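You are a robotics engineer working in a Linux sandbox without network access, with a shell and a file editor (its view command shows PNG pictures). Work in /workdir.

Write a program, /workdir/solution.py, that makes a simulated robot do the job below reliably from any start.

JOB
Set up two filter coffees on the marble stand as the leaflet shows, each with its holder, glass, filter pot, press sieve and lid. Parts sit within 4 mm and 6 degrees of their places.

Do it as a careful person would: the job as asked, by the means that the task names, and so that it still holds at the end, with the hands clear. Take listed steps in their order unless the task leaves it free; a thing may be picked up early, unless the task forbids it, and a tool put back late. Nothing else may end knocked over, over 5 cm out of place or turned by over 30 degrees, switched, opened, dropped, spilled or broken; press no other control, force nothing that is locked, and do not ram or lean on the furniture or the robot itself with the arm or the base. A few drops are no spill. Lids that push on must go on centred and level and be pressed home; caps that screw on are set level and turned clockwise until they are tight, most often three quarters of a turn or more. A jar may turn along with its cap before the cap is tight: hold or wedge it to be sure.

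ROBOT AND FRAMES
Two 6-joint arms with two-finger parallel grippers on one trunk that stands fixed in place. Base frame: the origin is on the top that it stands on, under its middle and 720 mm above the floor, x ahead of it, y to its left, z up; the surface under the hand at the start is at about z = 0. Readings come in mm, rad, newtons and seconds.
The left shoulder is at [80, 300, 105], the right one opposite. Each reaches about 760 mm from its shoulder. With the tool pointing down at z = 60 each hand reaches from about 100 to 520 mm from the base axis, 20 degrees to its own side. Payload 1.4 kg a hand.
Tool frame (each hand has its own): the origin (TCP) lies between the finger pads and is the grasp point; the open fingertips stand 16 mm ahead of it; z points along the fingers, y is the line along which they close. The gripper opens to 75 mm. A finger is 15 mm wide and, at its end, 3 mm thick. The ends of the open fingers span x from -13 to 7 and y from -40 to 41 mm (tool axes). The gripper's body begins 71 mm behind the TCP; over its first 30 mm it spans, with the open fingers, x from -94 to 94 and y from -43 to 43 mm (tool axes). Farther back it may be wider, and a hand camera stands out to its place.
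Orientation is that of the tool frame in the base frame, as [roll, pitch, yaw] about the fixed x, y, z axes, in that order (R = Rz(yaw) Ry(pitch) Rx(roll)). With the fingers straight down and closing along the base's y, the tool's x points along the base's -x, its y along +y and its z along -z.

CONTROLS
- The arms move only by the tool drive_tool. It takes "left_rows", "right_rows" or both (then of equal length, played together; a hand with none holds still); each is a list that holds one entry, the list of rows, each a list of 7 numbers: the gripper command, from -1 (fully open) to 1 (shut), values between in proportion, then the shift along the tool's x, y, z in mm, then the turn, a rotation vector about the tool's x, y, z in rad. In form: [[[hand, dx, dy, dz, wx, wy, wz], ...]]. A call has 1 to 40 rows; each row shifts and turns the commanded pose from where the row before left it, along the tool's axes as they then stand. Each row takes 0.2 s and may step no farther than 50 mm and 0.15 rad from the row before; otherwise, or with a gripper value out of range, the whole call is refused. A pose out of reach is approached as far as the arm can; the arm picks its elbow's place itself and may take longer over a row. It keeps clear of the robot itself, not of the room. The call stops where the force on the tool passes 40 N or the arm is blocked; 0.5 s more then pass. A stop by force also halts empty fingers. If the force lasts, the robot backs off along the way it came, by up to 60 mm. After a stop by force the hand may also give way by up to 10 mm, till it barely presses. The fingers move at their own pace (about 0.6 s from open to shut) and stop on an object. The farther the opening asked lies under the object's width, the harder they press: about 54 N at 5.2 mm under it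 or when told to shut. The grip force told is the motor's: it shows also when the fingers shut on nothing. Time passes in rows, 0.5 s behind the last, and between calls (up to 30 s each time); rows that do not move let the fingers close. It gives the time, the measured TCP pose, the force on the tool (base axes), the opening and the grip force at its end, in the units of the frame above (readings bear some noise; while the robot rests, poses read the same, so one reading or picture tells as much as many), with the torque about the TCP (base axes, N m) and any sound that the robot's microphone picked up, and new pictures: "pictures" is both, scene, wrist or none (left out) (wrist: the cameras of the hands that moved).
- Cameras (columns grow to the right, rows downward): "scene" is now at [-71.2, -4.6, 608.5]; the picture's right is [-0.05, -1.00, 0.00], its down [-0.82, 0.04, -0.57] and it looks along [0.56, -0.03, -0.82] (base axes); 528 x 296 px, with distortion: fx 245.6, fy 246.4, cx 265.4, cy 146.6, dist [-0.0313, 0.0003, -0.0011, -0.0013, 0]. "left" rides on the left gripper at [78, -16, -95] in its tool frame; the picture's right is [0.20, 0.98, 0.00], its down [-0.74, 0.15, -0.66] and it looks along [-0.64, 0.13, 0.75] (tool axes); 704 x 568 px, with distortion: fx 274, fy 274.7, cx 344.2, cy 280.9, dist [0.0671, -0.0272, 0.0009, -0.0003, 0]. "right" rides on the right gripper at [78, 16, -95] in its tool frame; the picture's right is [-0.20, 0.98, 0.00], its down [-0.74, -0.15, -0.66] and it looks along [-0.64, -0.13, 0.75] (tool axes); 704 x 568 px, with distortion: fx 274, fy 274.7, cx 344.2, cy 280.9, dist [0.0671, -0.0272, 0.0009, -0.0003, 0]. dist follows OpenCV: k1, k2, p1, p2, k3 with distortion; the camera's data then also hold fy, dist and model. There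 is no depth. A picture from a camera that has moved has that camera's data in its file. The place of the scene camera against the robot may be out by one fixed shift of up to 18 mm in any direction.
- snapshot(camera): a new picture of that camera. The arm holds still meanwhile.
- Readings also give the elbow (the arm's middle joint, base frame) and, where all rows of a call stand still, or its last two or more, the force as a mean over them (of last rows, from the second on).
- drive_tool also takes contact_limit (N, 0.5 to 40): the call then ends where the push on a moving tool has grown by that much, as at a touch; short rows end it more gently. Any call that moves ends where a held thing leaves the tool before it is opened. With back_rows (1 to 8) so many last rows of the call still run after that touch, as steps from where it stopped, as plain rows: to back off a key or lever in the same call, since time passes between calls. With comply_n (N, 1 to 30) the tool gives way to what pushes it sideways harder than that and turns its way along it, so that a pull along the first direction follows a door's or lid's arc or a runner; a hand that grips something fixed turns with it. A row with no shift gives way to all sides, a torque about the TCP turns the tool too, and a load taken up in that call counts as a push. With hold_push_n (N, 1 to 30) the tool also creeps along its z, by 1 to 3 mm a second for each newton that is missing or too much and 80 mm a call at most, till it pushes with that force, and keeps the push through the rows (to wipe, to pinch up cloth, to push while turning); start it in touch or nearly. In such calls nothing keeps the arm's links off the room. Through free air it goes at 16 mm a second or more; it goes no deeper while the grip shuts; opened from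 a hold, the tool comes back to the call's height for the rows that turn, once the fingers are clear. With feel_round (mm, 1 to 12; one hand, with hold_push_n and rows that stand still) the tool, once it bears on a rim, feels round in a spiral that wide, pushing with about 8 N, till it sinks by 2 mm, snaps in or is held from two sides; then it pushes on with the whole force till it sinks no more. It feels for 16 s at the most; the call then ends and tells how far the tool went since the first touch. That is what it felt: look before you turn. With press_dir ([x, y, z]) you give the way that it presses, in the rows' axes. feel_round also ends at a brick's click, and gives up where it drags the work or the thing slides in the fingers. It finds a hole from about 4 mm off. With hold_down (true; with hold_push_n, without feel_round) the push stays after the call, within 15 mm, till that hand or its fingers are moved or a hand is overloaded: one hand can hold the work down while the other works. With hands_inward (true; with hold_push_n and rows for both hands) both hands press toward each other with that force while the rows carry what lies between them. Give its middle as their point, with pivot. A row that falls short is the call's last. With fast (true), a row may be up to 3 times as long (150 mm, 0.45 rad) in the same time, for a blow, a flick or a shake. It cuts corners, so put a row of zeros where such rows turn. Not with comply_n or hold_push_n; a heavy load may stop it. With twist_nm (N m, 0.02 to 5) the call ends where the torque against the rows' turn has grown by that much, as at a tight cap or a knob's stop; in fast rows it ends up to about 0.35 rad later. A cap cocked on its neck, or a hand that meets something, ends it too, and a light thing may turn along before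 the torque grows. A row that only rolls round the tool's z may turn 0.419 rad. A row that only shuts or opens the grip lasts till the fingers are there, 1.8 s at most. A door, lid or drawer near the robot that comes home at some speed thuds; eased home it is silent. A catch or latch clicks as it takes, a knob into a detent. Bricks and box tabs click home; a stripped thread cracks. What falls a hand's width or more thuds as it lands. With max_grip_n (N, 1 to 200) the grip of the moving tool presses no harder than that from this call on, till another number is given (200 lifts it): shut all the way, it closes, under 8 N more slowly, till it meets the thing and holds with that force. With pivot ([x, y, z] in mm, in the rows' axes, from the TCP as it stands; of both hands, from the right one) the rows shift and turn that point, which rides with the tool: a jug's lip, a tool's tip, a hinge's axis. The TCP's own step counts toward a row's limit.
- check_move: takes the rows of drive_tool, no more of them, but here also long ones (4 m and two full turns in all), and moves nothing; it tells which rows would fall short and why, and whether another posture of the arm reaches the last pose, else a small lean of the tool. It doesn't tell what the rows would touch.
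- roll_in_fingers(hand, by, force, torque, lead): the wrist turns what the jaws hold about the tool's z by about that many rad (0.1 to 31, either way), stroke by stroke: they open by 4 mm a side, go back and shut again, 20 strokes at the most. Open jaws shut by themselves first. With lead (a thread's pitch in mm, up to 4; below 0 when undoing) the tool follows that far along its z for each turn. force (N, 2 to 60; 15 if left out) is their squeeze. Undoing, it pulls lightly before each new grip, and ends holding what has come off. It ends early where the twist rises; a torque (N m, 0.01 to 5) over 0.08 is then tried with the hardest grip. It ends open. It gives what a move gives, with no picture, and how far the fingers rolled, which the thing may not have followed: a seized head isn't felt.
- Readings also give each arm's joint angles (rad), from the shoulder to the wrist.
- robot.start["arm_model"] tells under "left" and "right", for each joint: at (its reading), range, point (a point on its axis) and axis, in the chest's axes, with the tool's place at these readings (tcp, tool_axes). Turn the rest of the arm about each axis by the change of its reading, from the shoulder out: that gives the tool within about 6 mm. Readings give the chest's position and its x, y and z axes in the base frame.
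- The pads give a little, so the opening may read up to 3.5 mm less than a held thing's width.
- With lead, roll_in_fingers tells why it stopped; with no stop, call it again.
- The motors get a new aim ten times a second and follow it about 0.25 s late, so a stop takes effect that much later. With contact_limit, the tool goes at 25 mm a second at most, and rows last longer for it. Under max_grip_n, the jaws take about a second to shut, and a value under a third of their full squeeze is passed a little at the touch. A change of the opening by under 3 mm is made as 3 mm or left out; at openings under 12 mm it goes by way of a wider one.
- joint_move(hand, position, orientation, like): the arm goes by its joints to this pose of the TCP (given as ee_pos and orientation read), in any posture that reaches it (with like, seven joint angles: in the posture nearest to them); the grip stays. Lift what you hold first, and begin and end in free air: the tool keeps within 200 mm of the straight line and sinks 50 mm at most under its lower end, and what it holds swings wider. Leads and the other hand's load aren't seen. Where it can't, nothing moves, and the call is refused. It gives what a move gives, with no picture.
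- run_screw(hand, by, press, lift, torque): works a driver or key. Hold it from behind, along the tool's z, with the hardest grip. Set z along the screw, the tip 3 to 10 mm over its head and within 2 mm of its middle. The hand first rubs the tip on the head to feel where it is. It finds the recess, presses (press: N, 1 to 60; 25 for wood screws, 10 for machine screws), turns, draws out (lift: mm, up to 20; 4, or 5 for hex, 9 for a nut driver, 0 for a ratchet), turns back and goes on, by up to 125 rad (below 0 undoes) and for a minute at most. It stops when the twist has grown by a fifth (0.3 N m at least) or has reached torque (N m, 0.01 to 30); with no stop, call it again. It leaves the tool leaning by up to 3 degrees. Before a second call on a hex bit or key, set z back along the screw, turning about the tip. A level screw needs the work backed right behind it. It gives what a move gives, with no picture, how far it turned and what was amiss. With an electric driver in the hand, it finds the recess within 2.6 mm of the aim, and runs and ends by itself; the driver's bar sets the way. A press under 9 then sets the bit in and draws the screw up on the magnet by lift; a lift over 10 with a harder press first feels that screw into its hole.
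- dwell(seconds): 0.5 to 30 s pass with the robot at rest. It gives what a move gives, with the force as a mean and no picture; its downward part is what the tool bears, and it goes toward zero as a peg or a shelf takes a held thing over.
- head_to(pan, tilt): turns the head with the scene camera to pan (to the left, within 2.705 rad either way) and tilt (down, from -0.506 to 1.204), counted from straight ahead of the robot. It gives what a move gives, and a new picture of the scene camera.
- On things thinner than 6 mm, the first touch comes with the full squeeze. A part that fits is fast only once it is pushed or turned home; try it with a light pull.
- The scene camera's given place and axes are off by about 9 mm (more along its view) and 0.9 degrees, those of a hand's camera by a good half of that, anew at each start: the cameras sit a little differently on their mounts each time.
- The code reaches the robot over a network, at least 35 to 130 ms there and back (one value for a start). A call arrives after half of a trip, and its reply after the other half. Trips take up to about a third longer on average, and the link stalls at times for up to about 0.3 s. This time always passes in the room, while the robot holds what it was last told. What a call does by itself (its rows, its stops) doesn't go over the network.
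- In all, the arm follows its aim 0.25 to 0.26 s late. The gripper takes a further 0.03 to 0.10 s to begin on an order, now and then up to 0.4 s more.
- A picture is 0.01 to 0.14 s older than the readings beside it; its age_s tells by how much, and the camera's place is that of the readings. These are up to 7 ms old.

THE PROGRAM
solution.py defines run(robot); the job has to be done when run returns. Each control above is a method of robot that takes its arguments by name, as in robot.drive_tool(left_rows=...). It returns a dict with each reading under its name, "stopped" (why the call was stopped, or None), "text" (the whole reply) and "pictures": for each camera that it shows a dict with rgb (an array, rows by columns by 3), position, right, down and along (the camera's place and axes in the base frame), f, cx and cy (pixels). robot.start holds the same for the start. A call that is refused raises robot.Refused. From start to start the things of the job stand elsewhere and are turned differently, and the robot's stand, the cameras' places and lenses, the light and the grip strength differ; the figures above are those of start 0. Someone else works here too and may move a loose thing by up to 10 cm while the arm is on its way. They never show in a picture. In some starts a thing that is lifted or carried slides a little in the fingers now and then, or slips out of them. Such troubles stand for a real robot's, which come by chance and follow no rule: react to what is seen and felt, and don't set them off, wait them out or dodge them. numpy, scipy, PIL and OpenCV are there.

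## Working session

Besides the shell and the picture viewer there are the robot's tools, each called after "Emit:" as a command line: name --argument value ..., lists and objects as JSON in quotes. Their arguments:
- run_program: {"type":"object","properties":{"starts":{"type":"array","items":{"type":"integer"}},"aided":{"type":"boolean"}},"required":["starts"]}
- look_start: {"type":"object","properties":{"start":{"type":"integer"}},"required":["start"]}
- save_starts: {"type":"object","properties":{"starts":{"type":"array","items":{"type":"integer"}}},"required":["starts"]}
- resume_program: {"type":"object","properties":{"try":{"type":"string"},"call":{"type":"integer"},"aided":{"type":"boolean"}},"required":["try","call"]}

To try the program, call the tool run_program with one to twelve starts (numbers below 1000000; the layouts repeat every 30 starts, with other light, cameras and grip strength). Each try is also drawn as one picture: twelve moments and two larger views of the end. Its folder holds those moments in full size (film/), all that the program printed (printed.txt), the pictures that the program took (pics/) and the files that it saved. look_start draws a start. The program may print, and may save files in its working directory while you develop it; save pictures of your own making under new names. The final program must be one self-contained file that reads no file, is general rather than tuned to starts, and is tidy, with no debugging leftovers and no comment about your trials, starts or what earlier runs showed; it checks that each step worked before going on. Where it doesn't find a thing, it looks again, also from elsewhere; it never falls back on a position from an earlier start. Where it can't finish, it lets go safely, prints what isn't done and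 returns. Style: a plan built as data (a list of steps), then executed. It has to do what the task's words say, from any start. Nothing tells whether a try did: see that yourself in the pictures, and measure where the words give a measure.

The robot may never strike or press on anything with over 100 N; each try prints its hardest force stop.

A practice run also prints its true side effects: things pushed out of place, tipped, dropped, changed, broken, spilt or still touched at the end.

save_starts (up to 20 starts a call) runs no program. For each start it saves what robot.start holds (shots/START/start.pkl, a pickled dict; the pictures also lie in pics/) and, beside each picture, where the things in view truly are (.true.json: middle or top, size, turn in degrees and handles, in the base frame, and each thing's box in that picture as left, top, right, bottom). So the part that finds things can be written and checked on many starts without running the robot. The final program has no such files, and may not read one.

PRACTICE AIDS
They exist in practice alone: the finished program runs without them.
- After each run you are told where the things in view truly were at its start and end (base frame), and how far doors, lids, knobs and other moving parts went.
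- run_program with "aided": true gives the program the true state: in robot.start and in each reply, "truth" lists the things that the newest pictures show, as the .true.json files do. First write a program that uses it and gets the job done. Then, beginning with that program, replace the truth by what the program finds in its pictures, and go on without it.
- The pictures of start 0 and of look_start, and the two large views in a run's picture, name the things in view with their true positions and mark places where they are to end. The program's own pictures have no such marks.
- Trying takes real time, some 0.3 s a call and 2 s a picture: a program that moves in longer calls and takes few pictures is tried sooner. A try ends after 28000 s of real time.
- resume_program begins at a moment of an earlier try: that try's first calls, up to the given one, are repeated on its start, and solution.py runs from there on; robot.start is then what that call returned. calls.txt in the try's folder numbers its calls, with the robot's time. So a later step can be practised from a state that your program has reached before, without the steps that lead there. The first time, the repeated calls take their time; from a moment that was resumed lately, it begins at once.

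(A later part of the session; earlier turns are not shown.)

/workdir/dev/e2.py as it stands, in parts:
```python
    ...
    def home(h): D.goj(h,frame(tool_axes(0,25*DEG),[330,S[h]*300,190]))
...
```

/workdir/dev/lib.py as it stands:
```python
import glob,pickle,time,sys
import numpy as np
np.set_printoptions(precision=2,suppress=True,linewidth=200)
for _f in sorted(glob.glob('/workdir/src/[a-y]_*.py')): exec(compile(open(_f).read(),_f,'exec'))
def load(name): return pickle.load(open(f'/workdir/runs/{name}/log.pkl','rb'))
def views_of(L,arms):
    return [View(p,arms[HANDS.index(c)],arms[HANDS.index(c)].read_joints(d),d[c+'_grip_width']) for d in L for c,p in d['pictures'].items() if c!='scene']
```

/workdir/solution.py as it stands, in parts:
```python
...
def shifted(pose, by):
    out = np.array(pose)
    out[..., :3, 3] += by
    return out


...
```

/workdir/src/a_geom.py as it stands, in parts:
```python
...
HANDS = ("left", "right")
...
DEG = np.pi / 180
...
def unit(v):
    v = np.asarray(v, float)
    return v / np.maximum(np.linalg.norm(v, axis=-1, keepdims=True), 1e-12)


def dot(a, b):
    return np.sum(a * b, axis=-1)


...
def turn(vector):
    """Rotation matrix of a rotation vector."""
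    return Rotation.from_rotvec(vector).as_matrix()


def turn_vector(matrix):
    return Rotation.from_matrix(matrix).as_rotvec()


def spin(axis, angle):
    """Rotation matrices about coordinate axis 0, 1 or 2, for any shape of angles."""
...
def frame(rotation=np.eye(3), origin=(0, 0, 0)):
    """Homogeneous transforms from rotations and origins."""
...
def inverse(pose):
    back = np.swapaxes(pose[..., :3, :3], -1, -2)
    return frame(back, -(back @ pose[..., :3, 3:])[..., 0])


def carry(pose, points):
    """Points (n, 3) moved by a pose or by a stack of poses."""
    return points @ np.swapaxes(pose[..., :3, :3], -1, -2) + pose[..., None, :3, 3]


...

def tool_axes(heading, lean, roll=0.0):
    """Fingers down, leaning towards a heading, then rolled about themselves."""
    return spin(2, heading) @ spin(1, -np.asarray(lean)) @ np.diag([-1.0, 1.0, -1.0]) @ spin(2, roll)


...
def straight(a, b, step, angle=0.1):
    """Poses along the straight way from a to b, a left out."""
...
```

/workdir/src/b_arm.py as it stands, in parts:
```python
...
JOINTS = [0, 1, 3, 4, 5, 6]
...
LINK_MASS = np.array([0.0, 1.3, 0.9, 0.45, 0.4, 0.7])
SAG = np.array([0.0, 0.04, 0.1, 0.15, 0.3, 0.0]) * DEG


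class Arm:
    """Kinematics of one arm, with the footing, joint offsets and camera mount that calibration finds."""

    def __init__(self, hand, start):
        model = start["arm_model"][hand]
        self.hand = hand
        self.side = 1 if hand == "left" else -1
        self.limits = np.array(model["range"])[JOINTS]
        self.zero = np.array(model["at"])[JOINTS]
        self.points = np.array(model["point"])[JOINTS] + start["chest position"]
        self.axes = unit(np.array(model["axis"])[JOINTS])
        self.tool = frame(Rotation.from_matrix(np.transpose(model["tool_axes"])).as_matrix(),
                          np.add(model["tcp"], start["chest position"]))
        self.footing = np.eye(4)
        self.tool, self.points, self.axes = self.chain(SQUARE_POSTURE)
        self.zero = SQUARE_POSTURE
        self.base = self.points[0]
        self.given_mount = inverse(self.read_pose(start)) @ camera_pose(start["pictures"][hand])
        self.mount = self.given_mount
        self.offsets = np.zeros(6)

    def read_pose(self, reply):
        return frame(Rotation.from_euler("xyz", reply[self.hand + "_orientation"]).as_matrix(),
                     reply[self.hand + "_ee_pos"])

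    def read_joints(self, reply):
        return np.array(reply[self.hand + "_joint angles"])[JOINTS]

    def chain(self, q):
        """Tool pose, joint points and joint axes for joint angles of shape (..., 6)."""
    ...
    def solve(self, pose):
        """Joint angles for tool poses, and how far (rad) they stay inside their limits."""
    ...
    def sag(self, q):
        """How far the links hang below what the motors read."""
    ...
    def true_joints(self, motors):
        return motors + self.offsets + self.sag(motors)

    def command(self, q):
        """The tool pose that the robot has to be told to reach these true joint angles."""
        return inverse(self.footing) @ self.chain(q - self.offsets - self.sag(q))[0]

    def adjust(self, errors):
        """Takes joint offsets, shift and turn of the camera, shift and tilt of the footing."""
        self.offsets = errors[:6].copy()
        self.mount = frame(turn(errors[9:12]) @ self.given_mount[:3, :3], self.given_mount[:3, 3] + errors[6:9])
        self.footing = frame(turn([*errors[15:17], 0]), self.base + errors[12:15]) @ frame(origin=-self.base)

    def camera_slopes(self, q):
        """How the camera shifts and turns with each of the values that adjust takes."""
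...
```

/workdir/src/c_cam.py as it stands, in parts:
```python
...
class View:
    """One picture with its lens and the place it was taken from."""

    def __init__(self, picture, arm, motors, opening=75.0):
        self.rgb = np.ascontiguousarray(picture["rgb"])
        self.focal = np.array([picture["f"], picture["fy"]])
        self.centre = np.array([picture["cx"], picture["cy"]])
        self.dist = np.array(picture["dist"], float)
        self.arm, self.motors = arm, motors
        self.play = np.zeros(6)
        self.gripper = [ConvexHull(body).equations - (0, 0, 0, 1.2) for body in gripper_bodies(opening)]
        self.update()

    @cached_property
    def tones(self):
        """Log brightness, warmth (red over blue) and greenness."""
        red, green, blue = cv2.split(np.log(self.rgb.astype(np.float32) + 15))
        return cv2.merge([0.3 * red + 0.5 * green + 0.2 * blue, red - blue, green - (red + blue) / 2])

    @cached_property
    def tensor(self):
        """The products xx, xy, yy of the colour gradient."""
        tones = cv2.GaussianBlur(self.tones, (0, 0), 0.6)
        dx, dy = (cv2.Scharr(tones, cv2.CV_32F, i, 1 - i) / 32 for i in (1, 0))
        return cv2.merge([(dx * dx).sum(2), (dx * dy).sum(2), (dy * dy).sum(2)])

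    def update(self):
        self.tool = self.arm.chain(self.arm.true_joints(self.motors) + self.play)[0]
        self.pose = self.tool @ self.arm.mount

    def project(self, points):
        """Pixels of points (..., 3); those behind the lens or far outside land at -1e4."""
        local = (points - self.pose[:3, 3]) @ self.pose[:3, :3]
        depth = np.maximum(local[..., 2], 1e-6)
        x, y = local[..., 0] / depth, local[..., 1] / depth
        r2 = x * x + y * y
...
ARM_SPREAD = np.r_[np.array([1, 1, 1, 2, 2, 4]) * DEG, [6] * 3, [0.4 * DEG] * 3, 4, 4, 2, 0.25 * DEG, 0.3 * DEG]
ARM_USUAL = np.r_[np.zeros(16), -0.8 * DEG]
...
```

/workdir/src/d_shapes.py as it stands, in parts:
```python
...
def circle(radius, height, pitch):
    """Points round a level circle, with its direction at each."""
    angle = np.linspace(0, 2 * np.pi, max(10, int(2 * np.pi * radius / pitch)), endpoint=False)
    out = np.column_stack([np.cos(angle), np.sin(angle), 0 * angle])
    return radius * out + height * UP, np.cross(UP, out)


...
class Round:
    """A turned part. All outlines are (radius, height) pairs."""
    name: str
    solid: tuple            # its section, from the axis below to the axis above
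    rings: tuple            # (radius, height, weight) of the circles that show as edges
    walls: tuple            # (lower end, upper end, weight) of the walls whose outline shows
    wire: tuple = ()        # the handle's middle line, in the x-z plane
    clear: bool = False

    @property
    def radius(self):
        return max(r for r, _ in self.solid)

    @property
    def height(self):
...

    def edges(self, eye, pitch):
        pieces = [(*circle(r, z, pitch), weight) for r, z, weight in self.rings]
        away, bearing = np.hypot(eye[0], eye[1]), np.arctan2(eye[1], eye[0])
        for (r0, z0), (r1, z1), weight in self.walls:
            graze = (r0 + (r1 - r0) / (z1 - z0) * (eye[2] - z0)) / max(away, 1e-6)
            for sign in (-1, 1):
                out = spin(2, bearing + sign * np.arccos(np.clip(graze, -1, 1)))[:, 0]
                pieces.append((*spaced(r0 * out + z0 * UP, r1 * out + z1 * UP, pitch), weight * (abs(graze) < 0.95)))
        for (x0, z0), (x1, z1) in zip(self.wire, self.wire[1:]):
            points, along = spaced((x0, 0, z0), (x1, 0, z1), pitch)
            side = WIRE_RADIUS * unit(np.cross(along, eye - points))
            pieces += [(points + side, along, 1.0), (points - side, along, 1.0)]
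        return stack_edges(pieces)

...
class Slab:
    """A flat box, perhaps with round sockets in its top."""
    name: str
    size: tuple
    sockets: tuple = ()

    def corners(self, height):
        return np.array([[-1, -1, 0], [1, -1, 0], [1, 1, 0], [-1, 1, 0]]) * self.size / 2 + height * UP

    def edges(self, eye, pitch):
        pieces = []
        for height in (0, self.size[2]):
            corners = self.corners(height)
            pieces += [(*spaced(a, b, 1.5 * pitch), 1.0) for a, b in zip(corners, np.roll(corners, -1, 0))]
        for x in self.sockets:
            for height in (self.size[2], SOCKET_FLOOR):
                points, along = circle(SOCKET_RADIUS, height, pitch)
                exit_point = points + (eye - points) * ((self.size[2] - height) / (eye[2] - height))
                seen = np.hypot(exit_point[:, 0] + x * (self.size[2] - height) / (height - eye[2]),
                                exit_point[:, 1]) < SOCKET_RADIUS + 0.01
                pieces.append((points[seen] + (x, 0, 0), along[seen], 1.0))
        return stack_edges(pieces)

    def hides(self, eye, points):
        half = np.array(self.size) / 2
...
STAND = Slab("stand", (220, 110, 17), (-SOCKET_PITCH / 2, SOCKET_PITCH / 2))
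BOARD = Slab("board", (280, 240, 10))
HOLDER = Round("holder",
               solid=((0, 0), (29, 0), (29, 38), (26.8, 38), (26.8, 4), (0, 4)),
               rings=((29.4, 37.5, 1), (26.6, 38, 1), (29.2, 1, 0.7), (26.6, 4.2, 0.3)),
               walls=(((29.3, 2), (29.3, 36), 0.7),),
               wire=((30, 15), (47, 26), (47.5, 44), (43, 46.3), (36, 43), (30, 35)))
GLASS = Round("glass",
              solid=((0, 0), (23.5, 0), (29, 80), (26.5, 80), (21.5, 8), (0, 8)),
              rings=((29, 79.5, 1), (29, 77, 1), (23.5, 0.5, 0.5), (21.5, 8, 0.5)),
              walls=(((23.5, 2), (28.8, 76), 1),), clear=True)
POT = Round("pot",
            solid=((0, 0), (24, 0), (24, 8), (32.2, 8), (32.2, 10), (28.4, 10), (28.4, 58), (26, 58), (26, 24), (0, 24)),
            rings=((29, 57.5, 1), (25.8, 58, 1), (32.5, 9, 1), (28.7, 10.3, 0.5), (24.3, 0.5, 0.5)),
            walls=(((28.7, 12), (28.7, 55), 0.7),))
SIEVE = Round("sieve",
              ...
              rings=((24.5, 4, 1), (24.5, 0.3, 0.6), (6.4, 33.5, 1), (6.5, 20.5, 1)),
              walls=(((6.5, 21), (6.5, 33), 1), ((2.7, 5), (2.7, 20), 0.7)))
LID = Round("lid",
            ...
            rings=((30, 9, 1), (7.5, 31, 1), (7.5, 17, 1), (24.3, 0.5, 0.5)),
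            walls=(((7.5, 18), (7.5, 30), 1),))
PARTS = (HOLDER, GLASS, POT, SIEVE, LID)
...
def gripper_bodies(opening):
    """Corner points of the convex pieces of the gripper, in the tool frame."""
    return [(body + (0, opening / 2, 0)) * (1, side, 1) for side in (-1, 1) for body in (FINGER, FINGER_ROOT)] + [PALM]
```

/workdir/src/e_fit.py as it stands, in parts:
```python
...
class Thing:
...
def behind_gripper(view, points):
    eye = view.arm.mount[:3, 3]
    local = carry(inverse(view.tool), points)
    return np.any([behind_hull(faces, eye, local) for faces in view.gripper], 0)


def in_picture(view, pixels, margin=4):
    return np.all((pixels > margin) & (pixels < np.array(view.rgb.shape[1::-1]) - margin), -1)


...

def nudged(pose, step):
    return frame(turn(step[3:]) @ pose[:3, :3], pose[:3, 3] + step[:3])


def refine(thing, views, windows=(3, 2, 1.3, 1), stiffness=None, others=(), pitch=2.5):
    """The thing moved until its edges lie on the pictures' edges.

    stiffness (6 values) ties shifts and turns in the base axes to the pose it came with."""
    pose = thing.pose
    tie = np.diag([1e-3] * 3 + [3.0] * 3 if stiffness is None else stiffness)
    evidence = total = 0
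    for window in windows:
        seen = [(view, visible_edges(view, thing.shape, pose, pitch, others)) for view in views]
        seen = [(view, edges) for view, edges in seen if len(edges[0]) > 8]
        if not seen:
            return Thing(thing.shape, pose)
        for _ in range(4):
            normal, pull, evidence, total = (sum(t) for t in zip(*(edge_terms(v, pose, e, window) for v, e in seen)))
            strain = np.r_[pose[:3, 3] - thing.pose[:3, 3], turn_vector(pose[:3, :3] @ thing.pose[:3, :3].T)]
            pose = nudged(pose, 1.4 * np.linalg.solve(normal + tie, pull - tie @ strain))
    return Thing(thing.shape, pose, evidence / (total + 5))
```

View /workdir/v/a.png

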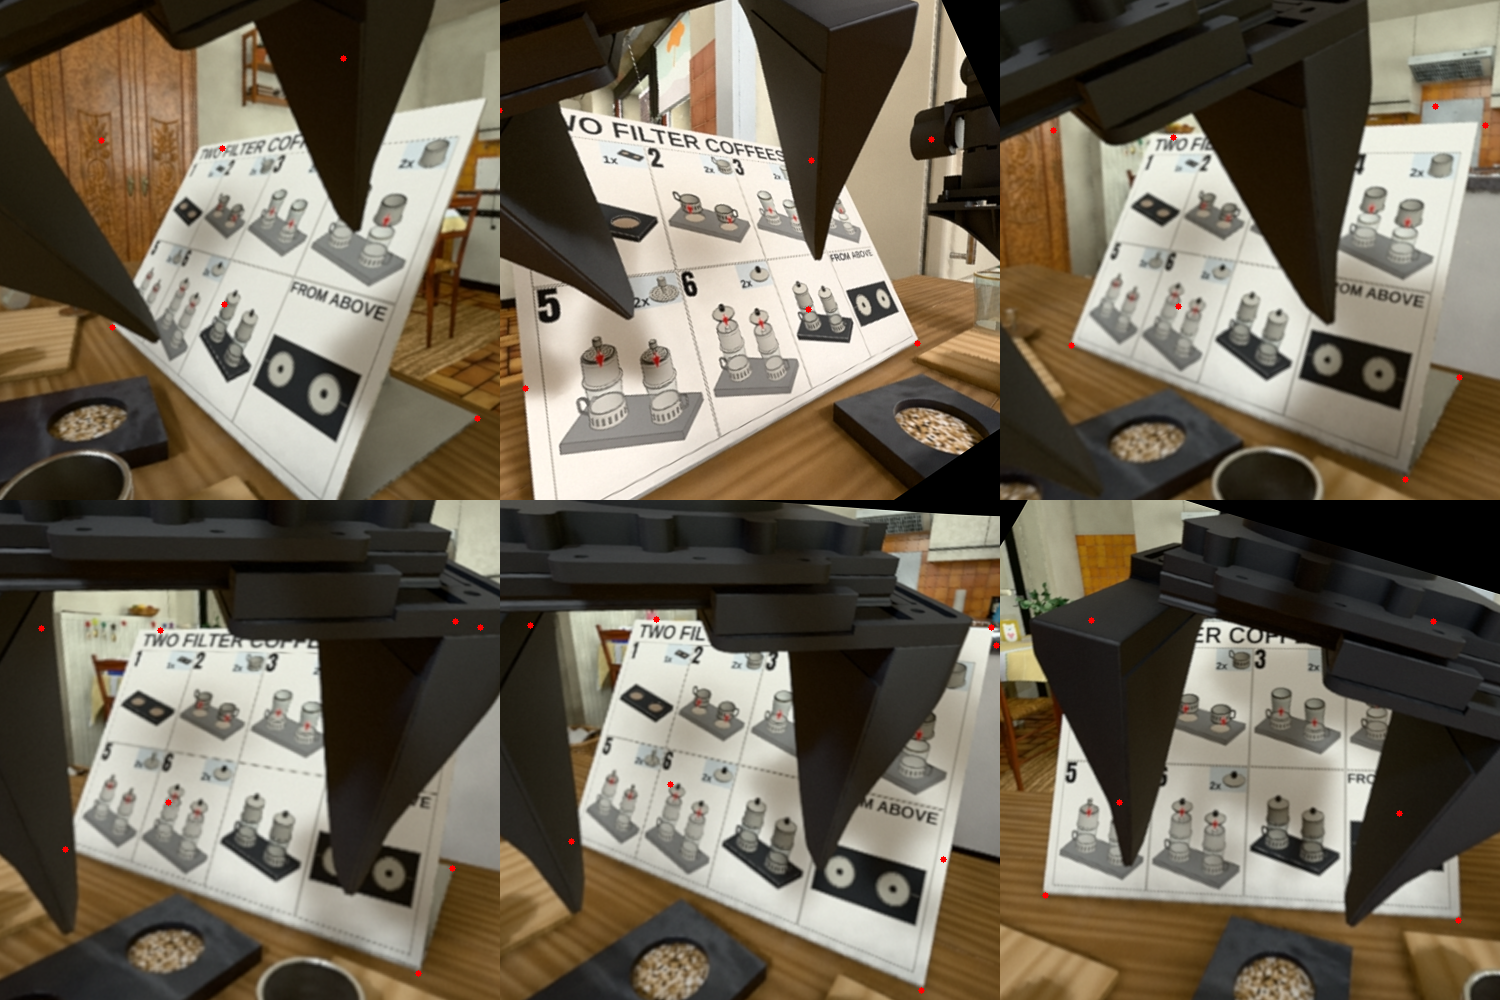

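```bash
cd /workdir && python - <<'EOF'
exec(open('/workdir/dev/lib.py').read())
for s in range(0,30,1):
    d=pickle.load(open(f'shots/{s}/start.pkl','rb'))
    print(s,d['left_ee_pos'],d['left_orientation'],d['right_ee_pos'],d['right_orientation'],d['chest position'],np.abs(np.array(d['chest axes'])-np.eye(3)).max())
a=Arm('left',d);print(a.points,a.tool,a.limits)
EOF
```

```text
0 [398.6, 296.4, 113.6] [-3.136, -0.017, -3.141] [173.1, -535.9, 120.4] [-3.13, -0.002, -3.141] [0.2, 0.1, 105.1] 0.0
1 [396.9, 297.0, 106.9] [-3.138, -0.023, -3.142] [398.0, -297.0, 119.0] [3.14, -0.03, 3.14] [-0.0, -0.0, 104.9] 0.0
2 [397.3, 297.0, 114.4] [-3.138, -0.023, -3.14] [397.3, -297.3, 121.3] [3.138, -0.028, -3.138] [0.0, -0.1, 104.9] 0.0
3 [395.7, 296.9, 114.9] [-3.138, -0.03, -3.142] [398.4, -296.6, 120.5] [3.138, -0.028, -3.14] [-0.0, 0.2, 105.1] 0.0
4 [397.6, 296.8, 113.8] [-3.136, -0.019, -3.141] [397.6, -297.4, 121.4] [3.138, -0.03, 3.138] [-0.1, -0.1, 105.0] 0.0
5 [259.4, 477.2, 113.3] [3.133, -0.005, -3.141] [398.2, -297.3, 120.6] [3.14, -0.028, 3.141] [0.1, 0.0, 105.0] 0.0
6 [398.7, 296.8, 117.8] [-3.136, -0.019, 3.14] [398.8, -297.1, 126.2] [3.138, -0.021, -3.14] [-0.1, 0.0, 105.0] 0.0
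7 [395.9, 296.8, 113.7] [-3.135, -0.026, -3.141] [397.9, -297.5, 120.6] [3.138, -0.028, -3.141] [-0.0, 0.1, 104.9] 0.0
8 [397.0, 297.4, 113.5] [-3.14, -0.023, -3.14] [397.7, -297.2, 120.9] [3.14, -0.028, -3.129] [0.0, -0.1, 104.9] 0.0
9 [396.9, 296.7, 106.5] [-3.136, -0.023, 3.141] [181.0, -530.9, 118.6] [-3.135, -0.01, -3.136] [0.1, -0.1, 105.0] 0.0
10 [398.2, 296.7, 103.9] [-3.137, -0.017, 3.14] [398.8, -296.8, 123.3] [3.138, -0.014, -3.138] [-0.2, 0.1, 104.9] 0.0
11 [397.7, 296.7, 122.9] [-3.138, -0.019, 3.141] [396.7, -296.9, 123.7] [3.138, -0.033, -3.14] [-0.0, 0.0, 104.9] 0.0
12 [398.2, 296.8, 111.5] [-3.138, -0.019, 3.14] [398.3, -297.2, 120.6] [3.138, -0.026, 3.14] [0.1, -0.0, 105.2] 0.0
13 [397.4, 296.8, 113.3] [-3.138, -0.021, 3.14] [398.2, -296.6, 120.2] [3.137, -0.028, -3.14] [0.2, 0.1, 105.0] 0.0
14 [397.7, 297.3, 125.0] [-3.14, -0.022, -3.141] [395.6, -297.0, 122.9] [3.14, -0.033, -3.14] [-0.1, 0.2, 105.1] 0.0
15 [229.3, 505.4, 105.6] [3.127, -0.002, -3.14] [398.7, -296.8, 121.7] [3.135, -0.019, -3.128] [0.1, -0.2, 105.0] 0.0
16 [397.6, 297.3, 112.5] [-3.14, -0.021, -3.141] [397.6, -296.8, 119.1] [3.138, -0.03, -3.141] [-0.1, -0.1, 105.2] 0.0
17 [397.5, 296.9, 114.0] [-3.136, -0.019, -3.142] [397.7, -296.9, 120.7] [3.138, -0.028, -3.14] [-0.1, -0.2, 105.0] 0.0
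18 [398.2, 297.3, 102.0] [-3.14, -0.018, -3.141] [240.6, -494.4, 120.2] [-3.136, 0.0, -3.141] [0.0, 0.1, 104.9] 0.0
19 [397.9, 296.7, 108.9] [-3.138, -0.02, 3.14] [398.8, -297.6, 126.9] [3.14, -0.021, 3.14] [-0.0, -0.2, 104.9] 0.0
20 [396.0, 296.9, 114.0] [-3.138, -0.026, -3.142] [398.7, -297.3, 119.0] [3.14, -0.028, -3.141] [-0.0, -0.1, 105.0] 0.0
21 [396.2, 296.7, 113.4] [-3.138, -0.03, 3.142] [398.2, -297.4, 120.7] [-3.141, -0.026, -3.142] [-0.0, 0.0, 104.9] 0.0
22 [394.8, 298.5, 113.1] [3.136, -0.033, -3.14] [397.8, -296.7, 119.8] [3.14, -0.03, -3.14] [0.0, -0.1, 105.0] 0.0
23 [220.7, 511.1, 113.2] [3.13, -0.002, -3.141] [398.1, -297.0, 120.7] [3.138, -0.028, -3.141] [0.1, -0.0, 105.0] 0.0
24 [397.4, 297.0, 113.6] [-3.138, -0.021, 3.141] [397.7, -297.2, 120.6] [3.14, -0.03, 3.138] [-0.2, 0.0, 104.8] 0.0
25 [397.7, 296.9, 114.1] [-3.138, -0.021, 3.14] [397.4, -296.9, 121.5] [3.138, -0.03, -3.14] [0.1, 0.1, 104.9] 0.0
26 [398.0, 296.9, 103.4] [-3.138, -0.017, -3.142] [177.4, -534.3, 121.9] [-3.128, -0.003, -3.138] [0.2, -0.0, 104.9] 0.0
27 [396.8, 297.2, 113.1] [-3.138, -0.024, -3.141] [398.2, -296.5, 119.7] [3.136, -0.028, -3.14] [-0.0, -0.1, 105.0] 0.0
28 [398.2, 296.6, 113.5] [-3.136, -0.019, 3.14] [398.1, -296.9, 120.8] [3.138, -0.028, -3.141] [0.1, 0.1, 105.1] 0.0
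29 [225.2, 507.9, 113.4] [3.129, -0.002, -3.14] [397.7, -297.1, 121.4] [3.136, -0.03, -3.14] [-0.0, -0.0, 105.0] 0.0
[[ 60.   300.    64.1 ]
 [ 80.01 299.95 105.  ]
 [ 79.96 299.97 369.06]
 [325.02 299.97 429.06]
 [399.02 300.   468.51]
 [434.32 299.99 428.99]] [[ -0.    -0.     1.   565.39]
 [  0.     1.     0.   300.  ]
 [ -1.     0.    -0.   385.06]
 [  0.     0.     0.     1.  ]] [[-2.58  3.02]
 [-1.54  2.06]
 [ 0.03  3.05]
 [-1.54  1.54]
 [ 0.03  3.11]
 [-2.06  2.06]]
```

```bash
cd /workdir && python - <<'EOF'
s=open('src/b_arm.py').read()
s=s.replace('''SAG = np.array([0.0, 0.04, 0.1, 0.15, 0.3, 0.0]) * DEG
''','''SAG = np.array([0.0, 0.04, 0.1, 0.15, 0.3, 0.0]) * DEG
BACKLASH = np.array([0.1, 0.0, 0.0, 0.0, 0.07, 0.05]) * DEG
OPEN = 75.0
''')
s=s.replace('''    """Kinematics of one arm, with the footing, joint offsets and camera mount that calibration finds."""''',
'''    """One arm: its kinematics, the errors that calibration finds in them, and its present state."""''')
s=s.replace('''        self.offsets = np.zeros(6)

''','''        self.offsets = np.zeros(6)
        self.aim = self.read_pose(start)      # the pose last commanded
        self.bias = np.zeros(6)               # shift and turn added to commands to make up for friction
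        self.slack = np.zeros(6)              # where each joint stands within its backlash
        self.motors = self.solve(self.aim)[0]
        self.opening = self.wanted_opening = OPEN
        self.load = None                      # the held thing, posed in the tool frame

''')
s=s.replace('''    def read_joints(self, reply):
        return np.array(reply[self.hand + "_joint angles"])[JOINTS]
''','''    def note(self, reply):
        motors = self.solve(self.footing @ self.read_pose(reply))[0]
        self.slack = np.clip(self.slack + self.motors - motors, -BACKLASH, BACKLASH)
        self.motors = motors
        self.opening = reply[self.hand + "_grip_width"]

    @property
    def q(self):
        return self.true_joints(self.motors + self.slack)

    @property
    def pose(self):
        return self.chain(self.q)[0]
''')
s=s.replace('''        return inverse(self.footing) @ self.chain(q - self.offsets - self.sag(q))[0]
''','''        return inverse(self.footing) @ nudged(self.chain(q - self.offsets - self.sag(q))[0], self.bias)
''')
open('src/b_arm.py','w').write(s)
s=open('src/a_geom.py').read()
s=s.replace('''def tool_axes(''','''def nudged(pose, step):
    """A pose shifted, and turned about its own origin, by six values in the base axes."""
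    return frame(turn(step[3:]) @ pose[..., :3, :3], pose[..., :3, 3] + step[:3])


def strain(pose, home):
    """The six values that nudge home to pose."""
    return np.r_[pose[:3, 3] - home[:3, 3], turn_vector(pose[:3, :3] @ home[:3, :3].T)]


def tool_axes(''')
open('src/a_geom.py','w').write(s)
s=open('src/e_fit.py').read()
s=s.replace('''def nudged(pose, step):
    return frame(turn(step[3:]) @ pose[:3, :3], pose[:3, 3] + step[:3])


''','')
s=s.replace('''            strain = np.r_[pose[:3, 3] - thing.pose[:3, 3], turn_vector(pose[:3, :3] @ thing.pose[:3, :3].T)]
''','').replace('pull - tie @ strain))','pull - tie @ strain(pose, thing.pose)))')
open('src/e_fit.py','w').write(s)
s=open('src/d_shapes.py').read()
s=s.replace('''    wire: tuple = ()  ''','''    drums: tuple            # (radius, lower, upper height) of cylinders that enclose it
    wire: tuple = ()  ''')
s=s.replace('''    def edges(self, eye, pitch):
        pieces = [(*circle''','''    @cached_property
    def blocks(self):
        handle = [(38, 0, 31, 9, 0, 17, 2.5)] if self.wire else []
        return np.array([(0, 0, (z0 + z1) / 2, 0, 0, (z1 - z0) / 2, r) for r, z0, z1 in self.drums] + handle)

    @cached_property
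    def balls(self):
        """Small balls (x, y, z, radius) that outline it."""
        rims = [circle(r - 3, z, 14)[0] for r, z0, z1 in self.drums
                for z in np.linspace(z0 + 2, z1 - 2, 2 + int((z1 - z0) / 30))]
        points = np.vstack(rims + [[(x, 0, z)] for x, z in self.wire])
        return np.column_stack([points, np.full(len(points), 3.0)])

    def edges(self, eye, pitch):
        pieces = [(*circle''')
s=s.replace('''    sockets: tuple = ()

''','''    sockets: tuple = ()
    depth: float = 0.0      # how much room under it is taken as well

    @property
    def height(self):
        return self.size[2]

    @cached_property
    def blocks(self):
        x, y, z = np.array(self.size) / 2
        return np.array([(0, 0, z - self.depth / 2, x, y, z + self.depth / 2, 0)])

''')
s=s.replace('''BOARD = Slab("board", (280, 240, 10))
''','''BOARD = Slab("board", (280, 240, 10))
LEAFLET = Slab("leaflet", (297, 420, 3), depth=150)
''')
s=s.replace('''               walls=(((29.3, 2), (29.3, 36), 0.7),),
''','''               walls=(((29.3, 2), (29.3, 36), 0.7),),
               drums=((29.5, 0, 38),),
''')
s=s.replace('''walls=(((23.5, 2), (28.8, 76), 1),), clear=True)''','''walls=(((23.5, 2), (28.8, 76), 1),),
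              drums=((26.3, 0, 40), (29, 40, 80)), clear=True)''')
s=s.replace('''walls=(((28.7, 12), (28.7, 55), 0.7),))''','''walls=(((28.7, 12), (28.7, 55), 0.7),),
            drums=((24.5, 0, 8), (32.5, 7, 11), (29, 11, 58)))''')
s=s.replace('''((2.7, 5), (2.7, 20), 0.7)))''','''((2.7, 5), (2.7, 20), 0.7)),
              drums=((24.5, 0, 4), (6.5, 4, 34)))''')
s=s.replace('''walls=(((7.5, 18), (7.5, 30), 1),))''','''walls=(((7.5, 18), (7.5, 30), 1),),
            drums=((24.5, 0, 7), (30, 7, 11), (7.5, 11, 32)))''')
open('src/d_shapes.py','w').write(s)
s=open('src/c_cam.py').read()
s=s.replace('''    def __init__(self, picture, arm, motors, opening=75.0):''','''    def __init__(self, picture, arm, other):''')
s=s.replace('''        self.arm, self.motors = arm, motors
''','''        self.arm, self.motors, self.opening = arm, arm.motors + arm.slack, arm.opening
        self.other, self.other_motors, self.other_opening = other, other.motors + other.slack, other.opening
''').replace('gripper_bodies(opening)]','gripper_bodies(arm.opening)]')
open('src/c_cam.py','w').write(s)
EOF
cat > src/f_room.py <<'EOF'


# ---------------------------------------------------------------- keeping clear of things

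FINGER_BALLS = np.array([(x, r, z, r) for xs, z, r in (
    ((-3.5, 4.5), 14, 2), ((-8, -1, 5), 7, 2.7), ((-14, -5, 4.5), -2, 3.5), ((-22, -9, 4), -14, 5),
    ((-33, -15, 3), -33, 8.5), ((-48, -24, 1), -55, 12.5)) for x in xs])
BODY_BALLS = np.array([(x, y, -88, 22) for x in (-78, -45, -12) for y in (-28, 0, 28)]
                      + [(-44, 0, z, 36) for z in (-120, -150, -180, -210)]
                      + [(92, -19, -111, 25), (62, -14, -117, 13), (38, -11, -121, 13), (14, -8, -124, 13)])
POLE = Slab("pole", (90, 90, 700))
TRAVEL_ROOM = 15.0


def placed_balls(pose, balls):
    radii = np.broadcast_to(balls[:, 3:], pose.shape[:-2] + (len(balls), 1))
    return np.concatenate([carry(pose, balls[:, :3]), radii], -1)


def hand_balls(arm, opening, load=None):
    """Balls (x, y, z, radius) that fill the gripper and what it holds, in the tool frame."""
    finger = FINGER_BALLS + (0, opening / 2, 0, 0)
    held = [placed_balls(load.pose, load.shape.balls)] if load else []
    return np.vstack([finger, finger * (1, -1, 1, 1), BODY_BALLS * (1, arm.side, 1, 1), *held])


def link_balls(points, first, last, radius):
    """Balls along the links from one joint to another."""
    share = np.linspace(0, 1, 7)[:, None]
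    centres = np.concatenate([points[..., i, None, :] * (1 - share) + points[..., i + 1, None, :] * share
                              for i in range(first, last)], -2)
    return np.concatenate([centres, np.full(centres.shape[:-1] + (1,), radius)], -1)


def ball_gap(a, b):
    """The least distance between two sets of balls."""
    square = (dot(a[..., :3], a[..., :3])[..., :, None] + dot(b[..., :3], b[..., :3])[..., None, :]
              - 2 * a[..., :3] @ np.swapaxes(b[..., :3], -1, -2))
    return (np.sqrt(np.maximum(square, 0)) - a[..., :, None, 3] - b[..., None, :, 3]).min((-1, -2))


def thing_gap(things, balls):
    """The least distance of balls (..., n, 4) from things."""
    least = np.full(balls.shape[:-2], 99.0)
    for thing in things:
        x, y, z = np.moveaxis(carry(inverse(thing.pose), balls[..., :3]), -1, 0)
        for cx, cy, cz, half_x, half_y, half_z, rounding in thing.shape.blocks:
            wide, deep, high = np.abs(x - cx) - half_x, np.abs(y - cy) - half_y, np.abs(z - cz) - half_z
            aside = np.sqrt(np.maximum(wide, 0) ** 2 + np.maximum(deep, 0) ** 2) - rounding
            inside = np.minimum(np.maximum(np.minimum(np.maximum(wide, deep), 0) + aside, high), 0)
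            distance = np.sqrt(np.maximum(aside, 0) ** 2 + np.maximum(high, 0) ** 2) + inside
            least = np.minimum(least, (distance - balls[..., 3]).min(-1))
    return least


class Space:
    """The room that one arm has among things, the table, the robot and perhaps the other arm."""

    def __init__(self, arm, things, other=None, opening=None, load=None):
        self.arm = arm
        self.things = [*things, Thing(POLE, np.eye(4))]
        self.hand = hand_balls(arm, arm.opening if opening is None else opening, load)
        self.other = None
        if other:
            tool, points, _ = other.chain(other.q)
            self.other = np.vstack([placed_balls(tool, hand_balls(other, other.opening, other.load)),
                                    link_balls(points, 0, 4, 52)])

    def room(self, q):
        """The least clearance (mm) at joint angles of shape (..., 6)."""
        tool, points, _ = self.arm.chain(q)
        hand = placed_balls(tool, self.hand)
        links = link_balls(points, 2, 4, 50)
        whole = np.concatenate([hand, links], -2)
        points[..., 0, 2] = 20
        least = np.minimum((whole[..., 2] - whole[..., 3]).min(-1), thing_gap(self.things, whole))
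        least = np.minimum(least, ball_gap(hand, link_balls(points, 0, 2, 42)))
        if self.other is not None:
            least = np.minimum(least, ball_gap(whole, self.other) - 8)
        return least

    def leg(self, a, b, level):
        """Joint angles from a to b, if they are in reach; a level leg is straight for the tool."""
        if not level:
            return np.linspace(a, b, 2 + int(joint_travel(a, b) / 12))
        q, spare = self.arm.solve(straight(self.arm.chain(a)[0], self.arm.chain(b)[0], 12, 0.08))
        return np.vstack([a, q]) if spare.min() > 0 and np.abs(np.diff(q, axis=0)).max(initial=0) < 0.5 else None

    def stopovers(self, a, b, level, rng):
        """Postures that a way from a to b might lead through."""
        count = 1500
        share = rng.uniform(0, 1, (count, 1))
        scatter = rng.uniform(0.1, 1, (count, 1))
        if level:
            start, end = self.arm.chain(a)[0], self.arm.chain(b)[0]
            places = start[:3, 3] + share * (end - start)[:3, 3] + scatter * rng.normal((0, 0, 90), (130, 130, 60), (count, 3))
            axes = np.where(share[..., None] < 0.5, start[:3, :3], end[:3, :3])
            q, spare = self.arm.solve(frame(spin(2, rng.normal(0, 0.8, count)) @ axes, places))
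            return q[spare > 0.05]
        q = a + share * (b - a) + scatter * rng.normal((0, -0.3, -0.1, 0, 0, 0), (0.5, 0.5, 0.5, 0.5, 0.4, 0.5), (count, 6))
        return q[np.all((q > self.arm.limits[:, 0] + 0.05) & (q < self.arm.limits[:, 1] - 0.05), 1) & (q[:, 2] > 0.6)]

    def route(self, start, goal, level=False):
        """Legs of joint angles that lead from start to goal with room to spare, or None."""
        rng = np.random.default_rng(0)
        ends = [(q, min(TRAVEL_ROOM, self.room(q) - 1)) for q in (start, goal)]

        def free_leg(a, b):
            leg = self.leg(a, b, level)
            if leg is None:
                return None
            needed = np.minimum(*(least + 0.1 * joint_travel(leg, q) for q, least in ends)).clip(max=TRAVEL_ROOM)
            return leg if np.all(self.room(leg[::-1])[::-1] >= needed) else None

        direct = free_leg(start, goal)
        if direct is not None:
            return [direct]
        vias = self.stopovers(start, goal, level, rng)[:500]
        vias = vias[self.room(vias) > TRAVEL_ROOM + 5]
        vias = vias[np.argsort(joint_travel(start, vias) + joint_travel(vias, goal))][:120]
        outward, inward = [], []
        for via in vias:
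            first, second = free_leg(start, via), free_leg(via, goal)
            if first is not None and second is not None:
                return [first, second]
            outward += [first] * (first is not None)
            inward += [second] * (second is not None)
            if len(outward) > 5 and len(inward) > 5:
                break
        for first, last in itertools.product(outward[:8], inward[:8]):
            middle = free_leg(first[-1], last[0])
            if middle is not None:
                return [first, middle, last]
        return None


def joint_travel(a, b):
    """Roughly how far (mm) the hand moves between two postures."""
    return np.linalg.norm((a - b) * (420, 420, 380, 220, 170, 110), axis=-1)
EOF
cat > src/g_rig.py <<'EOF'


# ---------------------------------------------------------------- moving the robot

class Trouble(Exception):
    """A step that did not work out."""


class Rig:
    """Moves the arms along joint paths and keeps track of where they are."""

    def __init__(self, robot):
        self.robot = robot
        self.arms = [Arm(hand, robot.start) for hand in HANDS]
        self.reply = robot.start

    def other(self, arm):
        return self.arms[arm is self.arms[0]]

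    def rows(self, arm, legs, pace):
        """Rows that ease the commanded pose along each leg of joint angles."""
        rows = []
        for leg in legs:
            along = np.r_[0, np.cumsum(joint_travel(leg[1:], leg[:-1]) + 1e-6)]
            time = np.linspace(0, 1, 2 + int(1.25 * along[-1] / pace))[1:]
            marks = along[-1] * (time + time * time * (3 - 2 * time)) / 2
            q = np.column_stack([np.interp(marks, along, column) for column in leg.T])
            for command in arm.command(q):
                for pose in straight(arm.aim, command, 45, 0.14):
                    step, arm.aim = inverse(arm.aim) @ pose, pose
                    rows.append([*step[:3, 3], *turn_vector(step[:3, :3])])
        return rows

    def drive(self, moves, pace=35, look=False, **limits):
        """Plays {arm: legs} together. Returns the views of these arms' cameras, if asked to look."""
        rows = {arm: self.rows(arm, legs, pace) for arm, legs in moves.items()}
        length = max(map(len, rows.values())) + 1
        for arm, own in rows.items():
            own += [[0] * 6] * (length - len(own))
            rows[arm] = [[1 - 2 * arm.wanted_opening / OPEN, *map(float, row)] for row in own]
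        for first in range(0, length, 40):
            self.reply = self.robot.drive_tool(
                **{arm.hand + "_rows": [own[first:first + 40]] for arm, own in rows.items()},
                pictures="wrist" if look and first + 40 >= length else "none", **limits)
            for arm in self.arms:
                arm.note(self.reply)
            if self.reply["stopped"] or any("out of reach" in key for key in self.reply):
                for arm in self.arms:
                    arm.aim, arm.bias = arm.read_pose(self.reply), np.zeros(6)
                raise Trouble(f"a move was cut short: {self.reply['stopped'] or 'out of reach'}")
        return [View(self.reply["pictures"][arm.hand], arm, self.other(arm)) for arm in moves if look]

    def look(self, *arms):
        return self.drive({arm: [] for arm in arms}, look=True)
EOF
cat > dev/lib.py <<'EOF'
import glob,pickle,time,sys,json,os
import numpy as np
np.set_printoptions(precision=2,suppress=True,linewidth=200)
for _f in sorted(glob.glob('/workdir/src/[a-y]_*.py')): exec(compile(open(_f).read(),_f,'exec'))
def load(name):
    L=pickle.load(open(glob.glob(f'/workdir/runs/{name}*/log.pkl')[-1],'rb'))
    for d in L:
        for p in d.get('pictures',{}).values():
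            if 'png' in p: p['rgb']=cv2.imdecode(p.pop('png'),1)
    return L
def views_of(L,arms,start=True):
    V=[]
    for i,d in enumerate(L):
        if 'left_ee_pos' not in d: continue
        for a in arms: a.note(d)
        if i==0 and not start: continue
        for c,p in d['pictures'].items():
            if c!='scene': k=HANDS.index(c);V.append(View(p,arms[k],arms[1-k]));V[-1].i=i
    return V
EOF
cat > dev/design.py <<'EOF'
exec(open('/workdir/dev/lib.py').read())
d=pickle.load(open('shots/2/start.pkl','rb'));arm=Arm('left',d);other=Arm('right',d);arm.adjust(ARM_USUAL)
rng=np.random.default_rng(int(sys.argv[1]));N=30000
P=np.c_[rng.uniform(120,470,N),rng.uniform(60,620,N),rng.uniform(130,300,N),rng.uniform(-100,110,N),rng.uniform(0,55,N),rng.uniform(-80,80,N)]
P=np.round(P/[10,10,10,5,5,5])*[10,10,10,5,5,5]
T=frame(tool_axes(P[:,3]*DEG,P[:,4]*DEG,P[:,5]*DEG),P[:,:3]);Q,sp=arm.solve(T);m=sp>0.14;P,T,Q=P[m],T[m],Q[m]
unknown=[Thing(Slab('',(520,1500,95)),frame(origin=(390,0,0))),Thing(Slab('',(200,900,300)),frame(origin=(600,0,0))),Thing(Slab('',(2000,20,900)),np.eye(4))]
S=Space(arm,unknown);r=np.concatenate([S.room(Q[i:i+1000]) for i in range(0,len(Q),1000)]);m=r>25;P,T,Q=P[m][:2500],T[m][:2500],Q[m][:2500];print(len(P))
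G=np.array([(x,y,30) for x in range(110,620,30) for y in range(-645,650,30) if np.hypot(x-60,abs(y)-300)>90 and np.hypot(x-60,abs(y)-300)<640 and not (x>520 and abs(y)<150)],float)
v=View(d['pictures']['left'],arm,other);W=[];AZ=[];J=[]
for q,t in zip(Q,T):
    v.tool=t;v.pose=t@arm.mount;e=v.pose[:3,3];pts=arm.chain(q)[1];B=np.vstack([link_balls(pts,0,4,50)])
    ok=in_picture(v,v.project(G),25)&~behind_gripper(v,G)&~behind_gripper(v,G+[0,0,40])
    u=unit(G-e);tt=np.clip((B[:,:3]-e)@u.T,0,np.linalg.norm(G-e,axis=1));ok&=(np.linalg.norm(e+tt[...,None]*u-B[:,None,:3],axis=-1)>B[:,3:]).all(0)
    dist=np.linalg.norm(G-e,axis=1);W.append(ok*np.clip((330/dist)**3,0,1));AZ.append(u)
    s=arm.camera_slopes(q)*ARM_SPREAD*np.array([2,2,2,500,500,500])[:,None];J.append(s.T@s)
W,AZ,J=map(np.array,(W,AZ,J))
mir=np.array([np.argmin(np.linalg.norm(G-g*[1,-1,1],axis=1)) for g in G])
def cost(idx,show=False):
    w=np.concatenate([W[idx],W[idx][:,mir]]);u=np.concatenate([AZ[idx],AZ[idx][:,mir]*[1,-1,1]])
    tot=w.sum(0);mean=(w[...,None]*u).sum(0)/(tot[:,None]+1e-9);div=tot*(1-(mean**2).sum(1))
    if show: print('cover',np.percentile(tot,[0,2,10,50]),'div',np.percentile(div,[0,2,10,50]),'logdet',np.linalg.slogdet(J[idx].sum(0)+np.eye(17))[1],G[np.argsort(div)[:6]])
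    return np.mean(1/(div+0.05))*10+np.mean(1/(tot+0.1))*20-0.6*np.linalg.slogdet(J[idx].sum(0)+np.eye(17))[1]
idx=list(rng.choice(len(P),12));best=cost(idx)
for it in range(14000):
    c=list(idx);c[it%12]=rng.integers(len(P));k=cost(c)
    if k<best: best,idx=k,c
print(best);cost(idx,True)
q0=arm.q;bo=None
D=joint_travel(Q[idx][:,None],Q[idx][None])
for _ in range(200):
    o=list(rng.permutation(12));f=lambda o:joint_travel(q0,Q[idx[o[0]]])+sum(D[a,b] for a,b in zip(o,o[1:]))
    imp=True
    while imp:
        imp=False
        for i,j in itertools.combinations(range(13),2):
            o2=o[:i]+o[i:j][::-1]+o[j:]
            if f(o2)<f(o)-1e-6: o=o2;imp=True
    if bo is None or f(o)<f(bo): bo=o
    if _>10: break
idx=[idx[i] for i in bo];print([tuple(map(int,p)) for p in P[idx]]);print(Q[idx])
print([ (lambda r: r and len(r))(S.route(a,b)) for a,b in zip([q0]+list(Q[idx]),Q[idx])])
EOF
export OMP_NUM_THREADS=1; (time python dev/design.py 1) > /tmp/d1 2>&1 & export OMP_NUM_THREADS=1; python dev/design.py 2; wait; cat /tmp/d1
```

```text
2500
-47.70055257340343
cover [1.38 1.94 2.36 3.99] div [0.48 0.6  0.91 1.88] logdet 98.78180425358809 [[ 590. -645.   30.]
 [ 590.  645.   30.]
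 [ 590. -525.   30.]
 [ 590.  525.   30.]
 [ 590.  615.   30.]
 [ 590. -615.   30.]]
[(350, 130, 160, -70, 5, 70), (240, 110, 150, -90, 50, 5), (120, 70, 160, -85, 55, -50), (190, 290, 210, -10, 45, 70), (370, 240, 150, 60, 40, -20), (380, 310, 190, 40, 15, -75), (410, 410, 180, 85, 45, -20), (360, 530, 160, 100, 20, -40), (380, 500, 170, -20, 50, 15), (320, 480, 140, -40, 40, 5), (230, 510, 160, 5, 15, 60), (120, 590, 170, 50, 20, 70)]
[[ 0.63  0.15  1.53  1.39  1.51 -1.81]
 [ 0.47 -0.41  2.2   0.87  0.81 -0.99]
 [ 0.89 -0.79  2.46  0.61  1.09  0.52]
 [ 0.98 -1.01  2.16  1.39  2.1  -0.58]
 [ 0.42  0.04  1.75  1.28  2.26  1.79]
 [-0.08 -0.03  1.63  1.34  1.72  1.91]
 [-0.07  0.19  1.49  1.31  2.34  1.7 ]
 [-0.62  0.25  1.42  1.33  1.89  1.8 ]
 [-0.78  0.05  1.75  0.89  0.81 -1.21]
 [-0.83  0.11  1.7   1.3   0.88 -1.6 ]
 [-0.83 -0.2   1.88  1.28  1.4  -1.78]
 [-1.28 -0.2   1.86  1.16  1.45 -1.62]]
[1, 1, 1, 2, 2, 1, 1, 1, 1, 1, 1, 1]
2500
-47.37065019974967
cover [1.38 2.03 2.37 3.58] div [0.39 0.63 0.88 1.79] logdet 98.78856392907142 [[ 170.  645.   30.]
 [ 170. -645.   30.]
 [ 200. -645.   30.]
 [ 200.  645.   30.]
 [ 110. -645.   30.]
 [ 110.  645.   30.]]
[(420, 350, 180, 70, 45, -25), (380, 280, 160, 45, 55, -35), (130, 100, 170, -45, 20, -45), (270, 110, 150, -95, 45, 30), (370, 120, 170, -70, 55, 60), (360, 320, 190, -15, 10, 80), (370, 310, 150, -65, 30, 5), (240, 550, 140, 15, 5, 75), (380, 600, 160, -25, 35, 35), (280, 520, 160, 90, 5, -70), (120, 590, 140, 15, 45, -60), (120, 410, 160, 35, 30, 15)]
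[[ 0.09  0.11  1.6   1.19  2.32  1.65]
 [ 0.36 -0.27  2.13  0.76  2.41  1.51]
 [ 1.12 -0.44  2.    1.26  1.67  1.11]
 [ 0.46 -0.29  2.08  1.01  0.84 -1.59]
 [ 0.32 -0.28  2.18  0.53  0.87 -1.68]
 [ 0.06 -0.02  1.61  1.4   1.54 -1.6 ]
 [-0.17  0.05  1.69  1.26  1.07 -1.35]
 [-0.83  0.02  1.75  1.3   1.53 -1.87]
 [-0.88  0.45  1.18  1.34  0.99 -1.87]
 [-0.88  0.04  1.65  1.39  1.64  1.91]
 [-1.72  0.09  1.8   1.14  0.81 -0.37]
 [-1.16 -0.85  2.2   1.34  1.32 -0.76]]
[1, 1, 2, 1, 1, 1, 1, 1, 1, 1, 2, 1]

real	0m16.050s
user	0m14.560s
sys	0m0.270s
```

```bash
cd /workdir && df -h /workdir /tmp | cat; du -sh runs/*; ls runs/007_start2 runs/007_start2/pics | head -30; head -8 runs/007_start2/calls.txt; python - <<'EOF'
exec(open('/workdir/dev/lib.py').read())
L=load('007_start2')
for i,d in enumerate(L[:8]):
    for c,p in d['pictures'].items():
        best=[(np.abs(cv2.imread(f)[...,::-1].astype(int)-p['rgb']).mean(),f) for f in sorted(glob.glob(f'runs/007_start2/pics/*{c}.*g'))[:6]]
        print(i,c,min(best) if best else None)
EOF
```

```text
Filesystem      Size  Used Avail Use% Mounted on
/dev/vda        252G  2.0G   80G   3% /
/dev/vda        252G  2.0G   80G   3% /
1.4M	runs/003_start5
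9.5M	runs/004_start7
135M	runs/005_start2
137M	runs/005_start7
109M	runs/006_start2
85M	runs/007_start2
runs/007_start2:
calls.txt
film
film.png
log.pkl
pics
printed.txt
solution.py

runs/007_start2/pics:
000_left.json
000_left.png
000_right.json
000_right.png
000_scene.json
000_scene.png
003_left.json
003_left.png
005_left.json
005_left.png
006_left.json
006_left.png
007_left.json
007_left.png
009_left.json
009_left.png
018_right.json
018_right.png
023_right.json
023_right.png
1 2.0 s drive_tool
2 4.0 s drive_tool
3 6.7 s drive_tool
4 7.9 s drive_tool
5 9.7 s drive_tool
6 11.9 s drive_tool
7 13.9 s drive_tool
8 16.6 s drive_tool
0 scene (np.float64(0.0), 'runs/007_start2/pics/000_scene.png')
0 right (np.float64(0.0), 'runs/007_start2/pics/000_right.png')
0 left (np.float64(0.0), 'runs/007_start2/pics/000_left.png')
3 left (np.float64(0.0), 'runs/007_start2/pics/003_left.png')
4 left (np.float64(0.0), 'runs/007_start2/pics/005_left.png')
5 left (np.float64(0.0), 'runs/007_start2/pics/006_left.png')
6 left (np.float64(0.0), 'runs/007_start2/pics/007_left.png')
7 left (np.float64(0.0), 'runs/007_start2/pics/009_left.png')
```

```bash
cd /workdir && cat > dev/logged.py <<'EOF'


import pickle,time,traceback
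np.set_printoptions(precision=2,suppress=True,linewidth=200)
class Logged:
    def __init__(s,robot):
        s._r=robot;s.start=robot.start;s.Refused=robot.Refused;s._f=open('log.pkl','wb');s.n=0;s.pics=0;s.wait=0;s.keep(robot.start,None)
    def keep(s,r,call):
        d=dict(r);d['call']=call
        d['pictures']={c:{**{k:v for k,v in p.items() if k!='rgb'},'png':cv2.imencode('.png',np.ascontiguousarray(p['rgb']),[cv2.IMWRITE_PNG_COMPRESSION,1])[1]} for c,p in (r.get('pictures') or {}).items()}
        s.pics+=len(d['pictures']);pickle.dump(d,s._f);s._f.flush()
    def __getattr__(s,name):
        def f(**kw):
            t=time.time();r=getattr(s._r,name)(**kw);s.wait+=time.time()-t;s.n+=1;s.keep(r,(name,kw));return r
        return f
_run=run
def run(robot):
    global ROBOT
    R=ROBOT=Logged(robot);t=time.time();c=time.process_time()
    try: _run(R)
    except Exception: print(traceback.format_exc())
    print(f'calls {R.n} pics {R.pics} wall {time.time()-t:.0f} robot {R.wait:.0f} cpu {time.process_time()-c:.0f}')
EOF
cat > dev/e3.py <<'EOF'
SURVEY=[(350, 130, 160, -70, 5, 70), (240, 110, 150, -90, 50, 5), (120, 70, 160, -85, 55, -50), (190, 290, 210, -10, 45, 70), (370, 240, 150, 60, 40, -20), (380, 310, 190, 40, 15, -75), (410, 410, 180, 85, 45, -20), (360, 530, 160, 100, 20, -40), (380, 500, 170, -20, 50, 15), (320, 480, 140, -40, 40, 5), (230, 510, 160, 5, 15, 60), (120, 590, 170, 50, 20, 70)]
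def run(robot):
    rig=Rig(robot)
    for a in rig.arms: a.adjust(ARM_USUAL)
    unknown=[Thing(Slab('',(520,1500,95)),frame(origin=(390,0,0))),Thing(Slab('',(200,900,300)),frame(origin=(600,0,0))),Thing(Slab('',(2000,20,900)),np.eye(4))]
    rig.drive({a:[Space(a,[]).leg(a.q,a.solve(shifted(a.pose,[0,0,35]))[0],True)] for a in rig.arms})
    for x,y,z,h,l,r in SURVEY[::-1]:
        moves={}
        for a in rig.arms:
            q=a.solve(frame(tool_axes(a.side*h*DEG,l*DEG,a.side*r*DEG),[x,a.side*y,z]))[0]
            moves[a]=Space(a,unknown).route(a.q,q)
        try: rig.drive(moves,look=True)
        except Trouble as e: print(e,x,y)
EOF
python - <<'EOF'
s=open('/workdir/dev/lib.py').read()
s=s.replace('''    L=pickle.load(open(glob.glob(f'/workdir/runs/{name}*/log.pkl')[-1],'rb'))
''','''    f=open((glob.glob(f'/workdir/runs/{name}/log.pkl') or sorted(glob.glob(f'/workdir/runs/{name}*/log.pkl')))[-1],'rb');L=[]
    try:
        while True: L.append(pickle.load(f))
    except EOFError: pass
    if isinstance(L[0],list): L=L[0]
''')
open('/workdir/dev/lib.py','w').write(s)
EOF
cat src/[a-g]_*.py dev/e3.py dev/logged.py > solution.py
```

```text
(no output)
```

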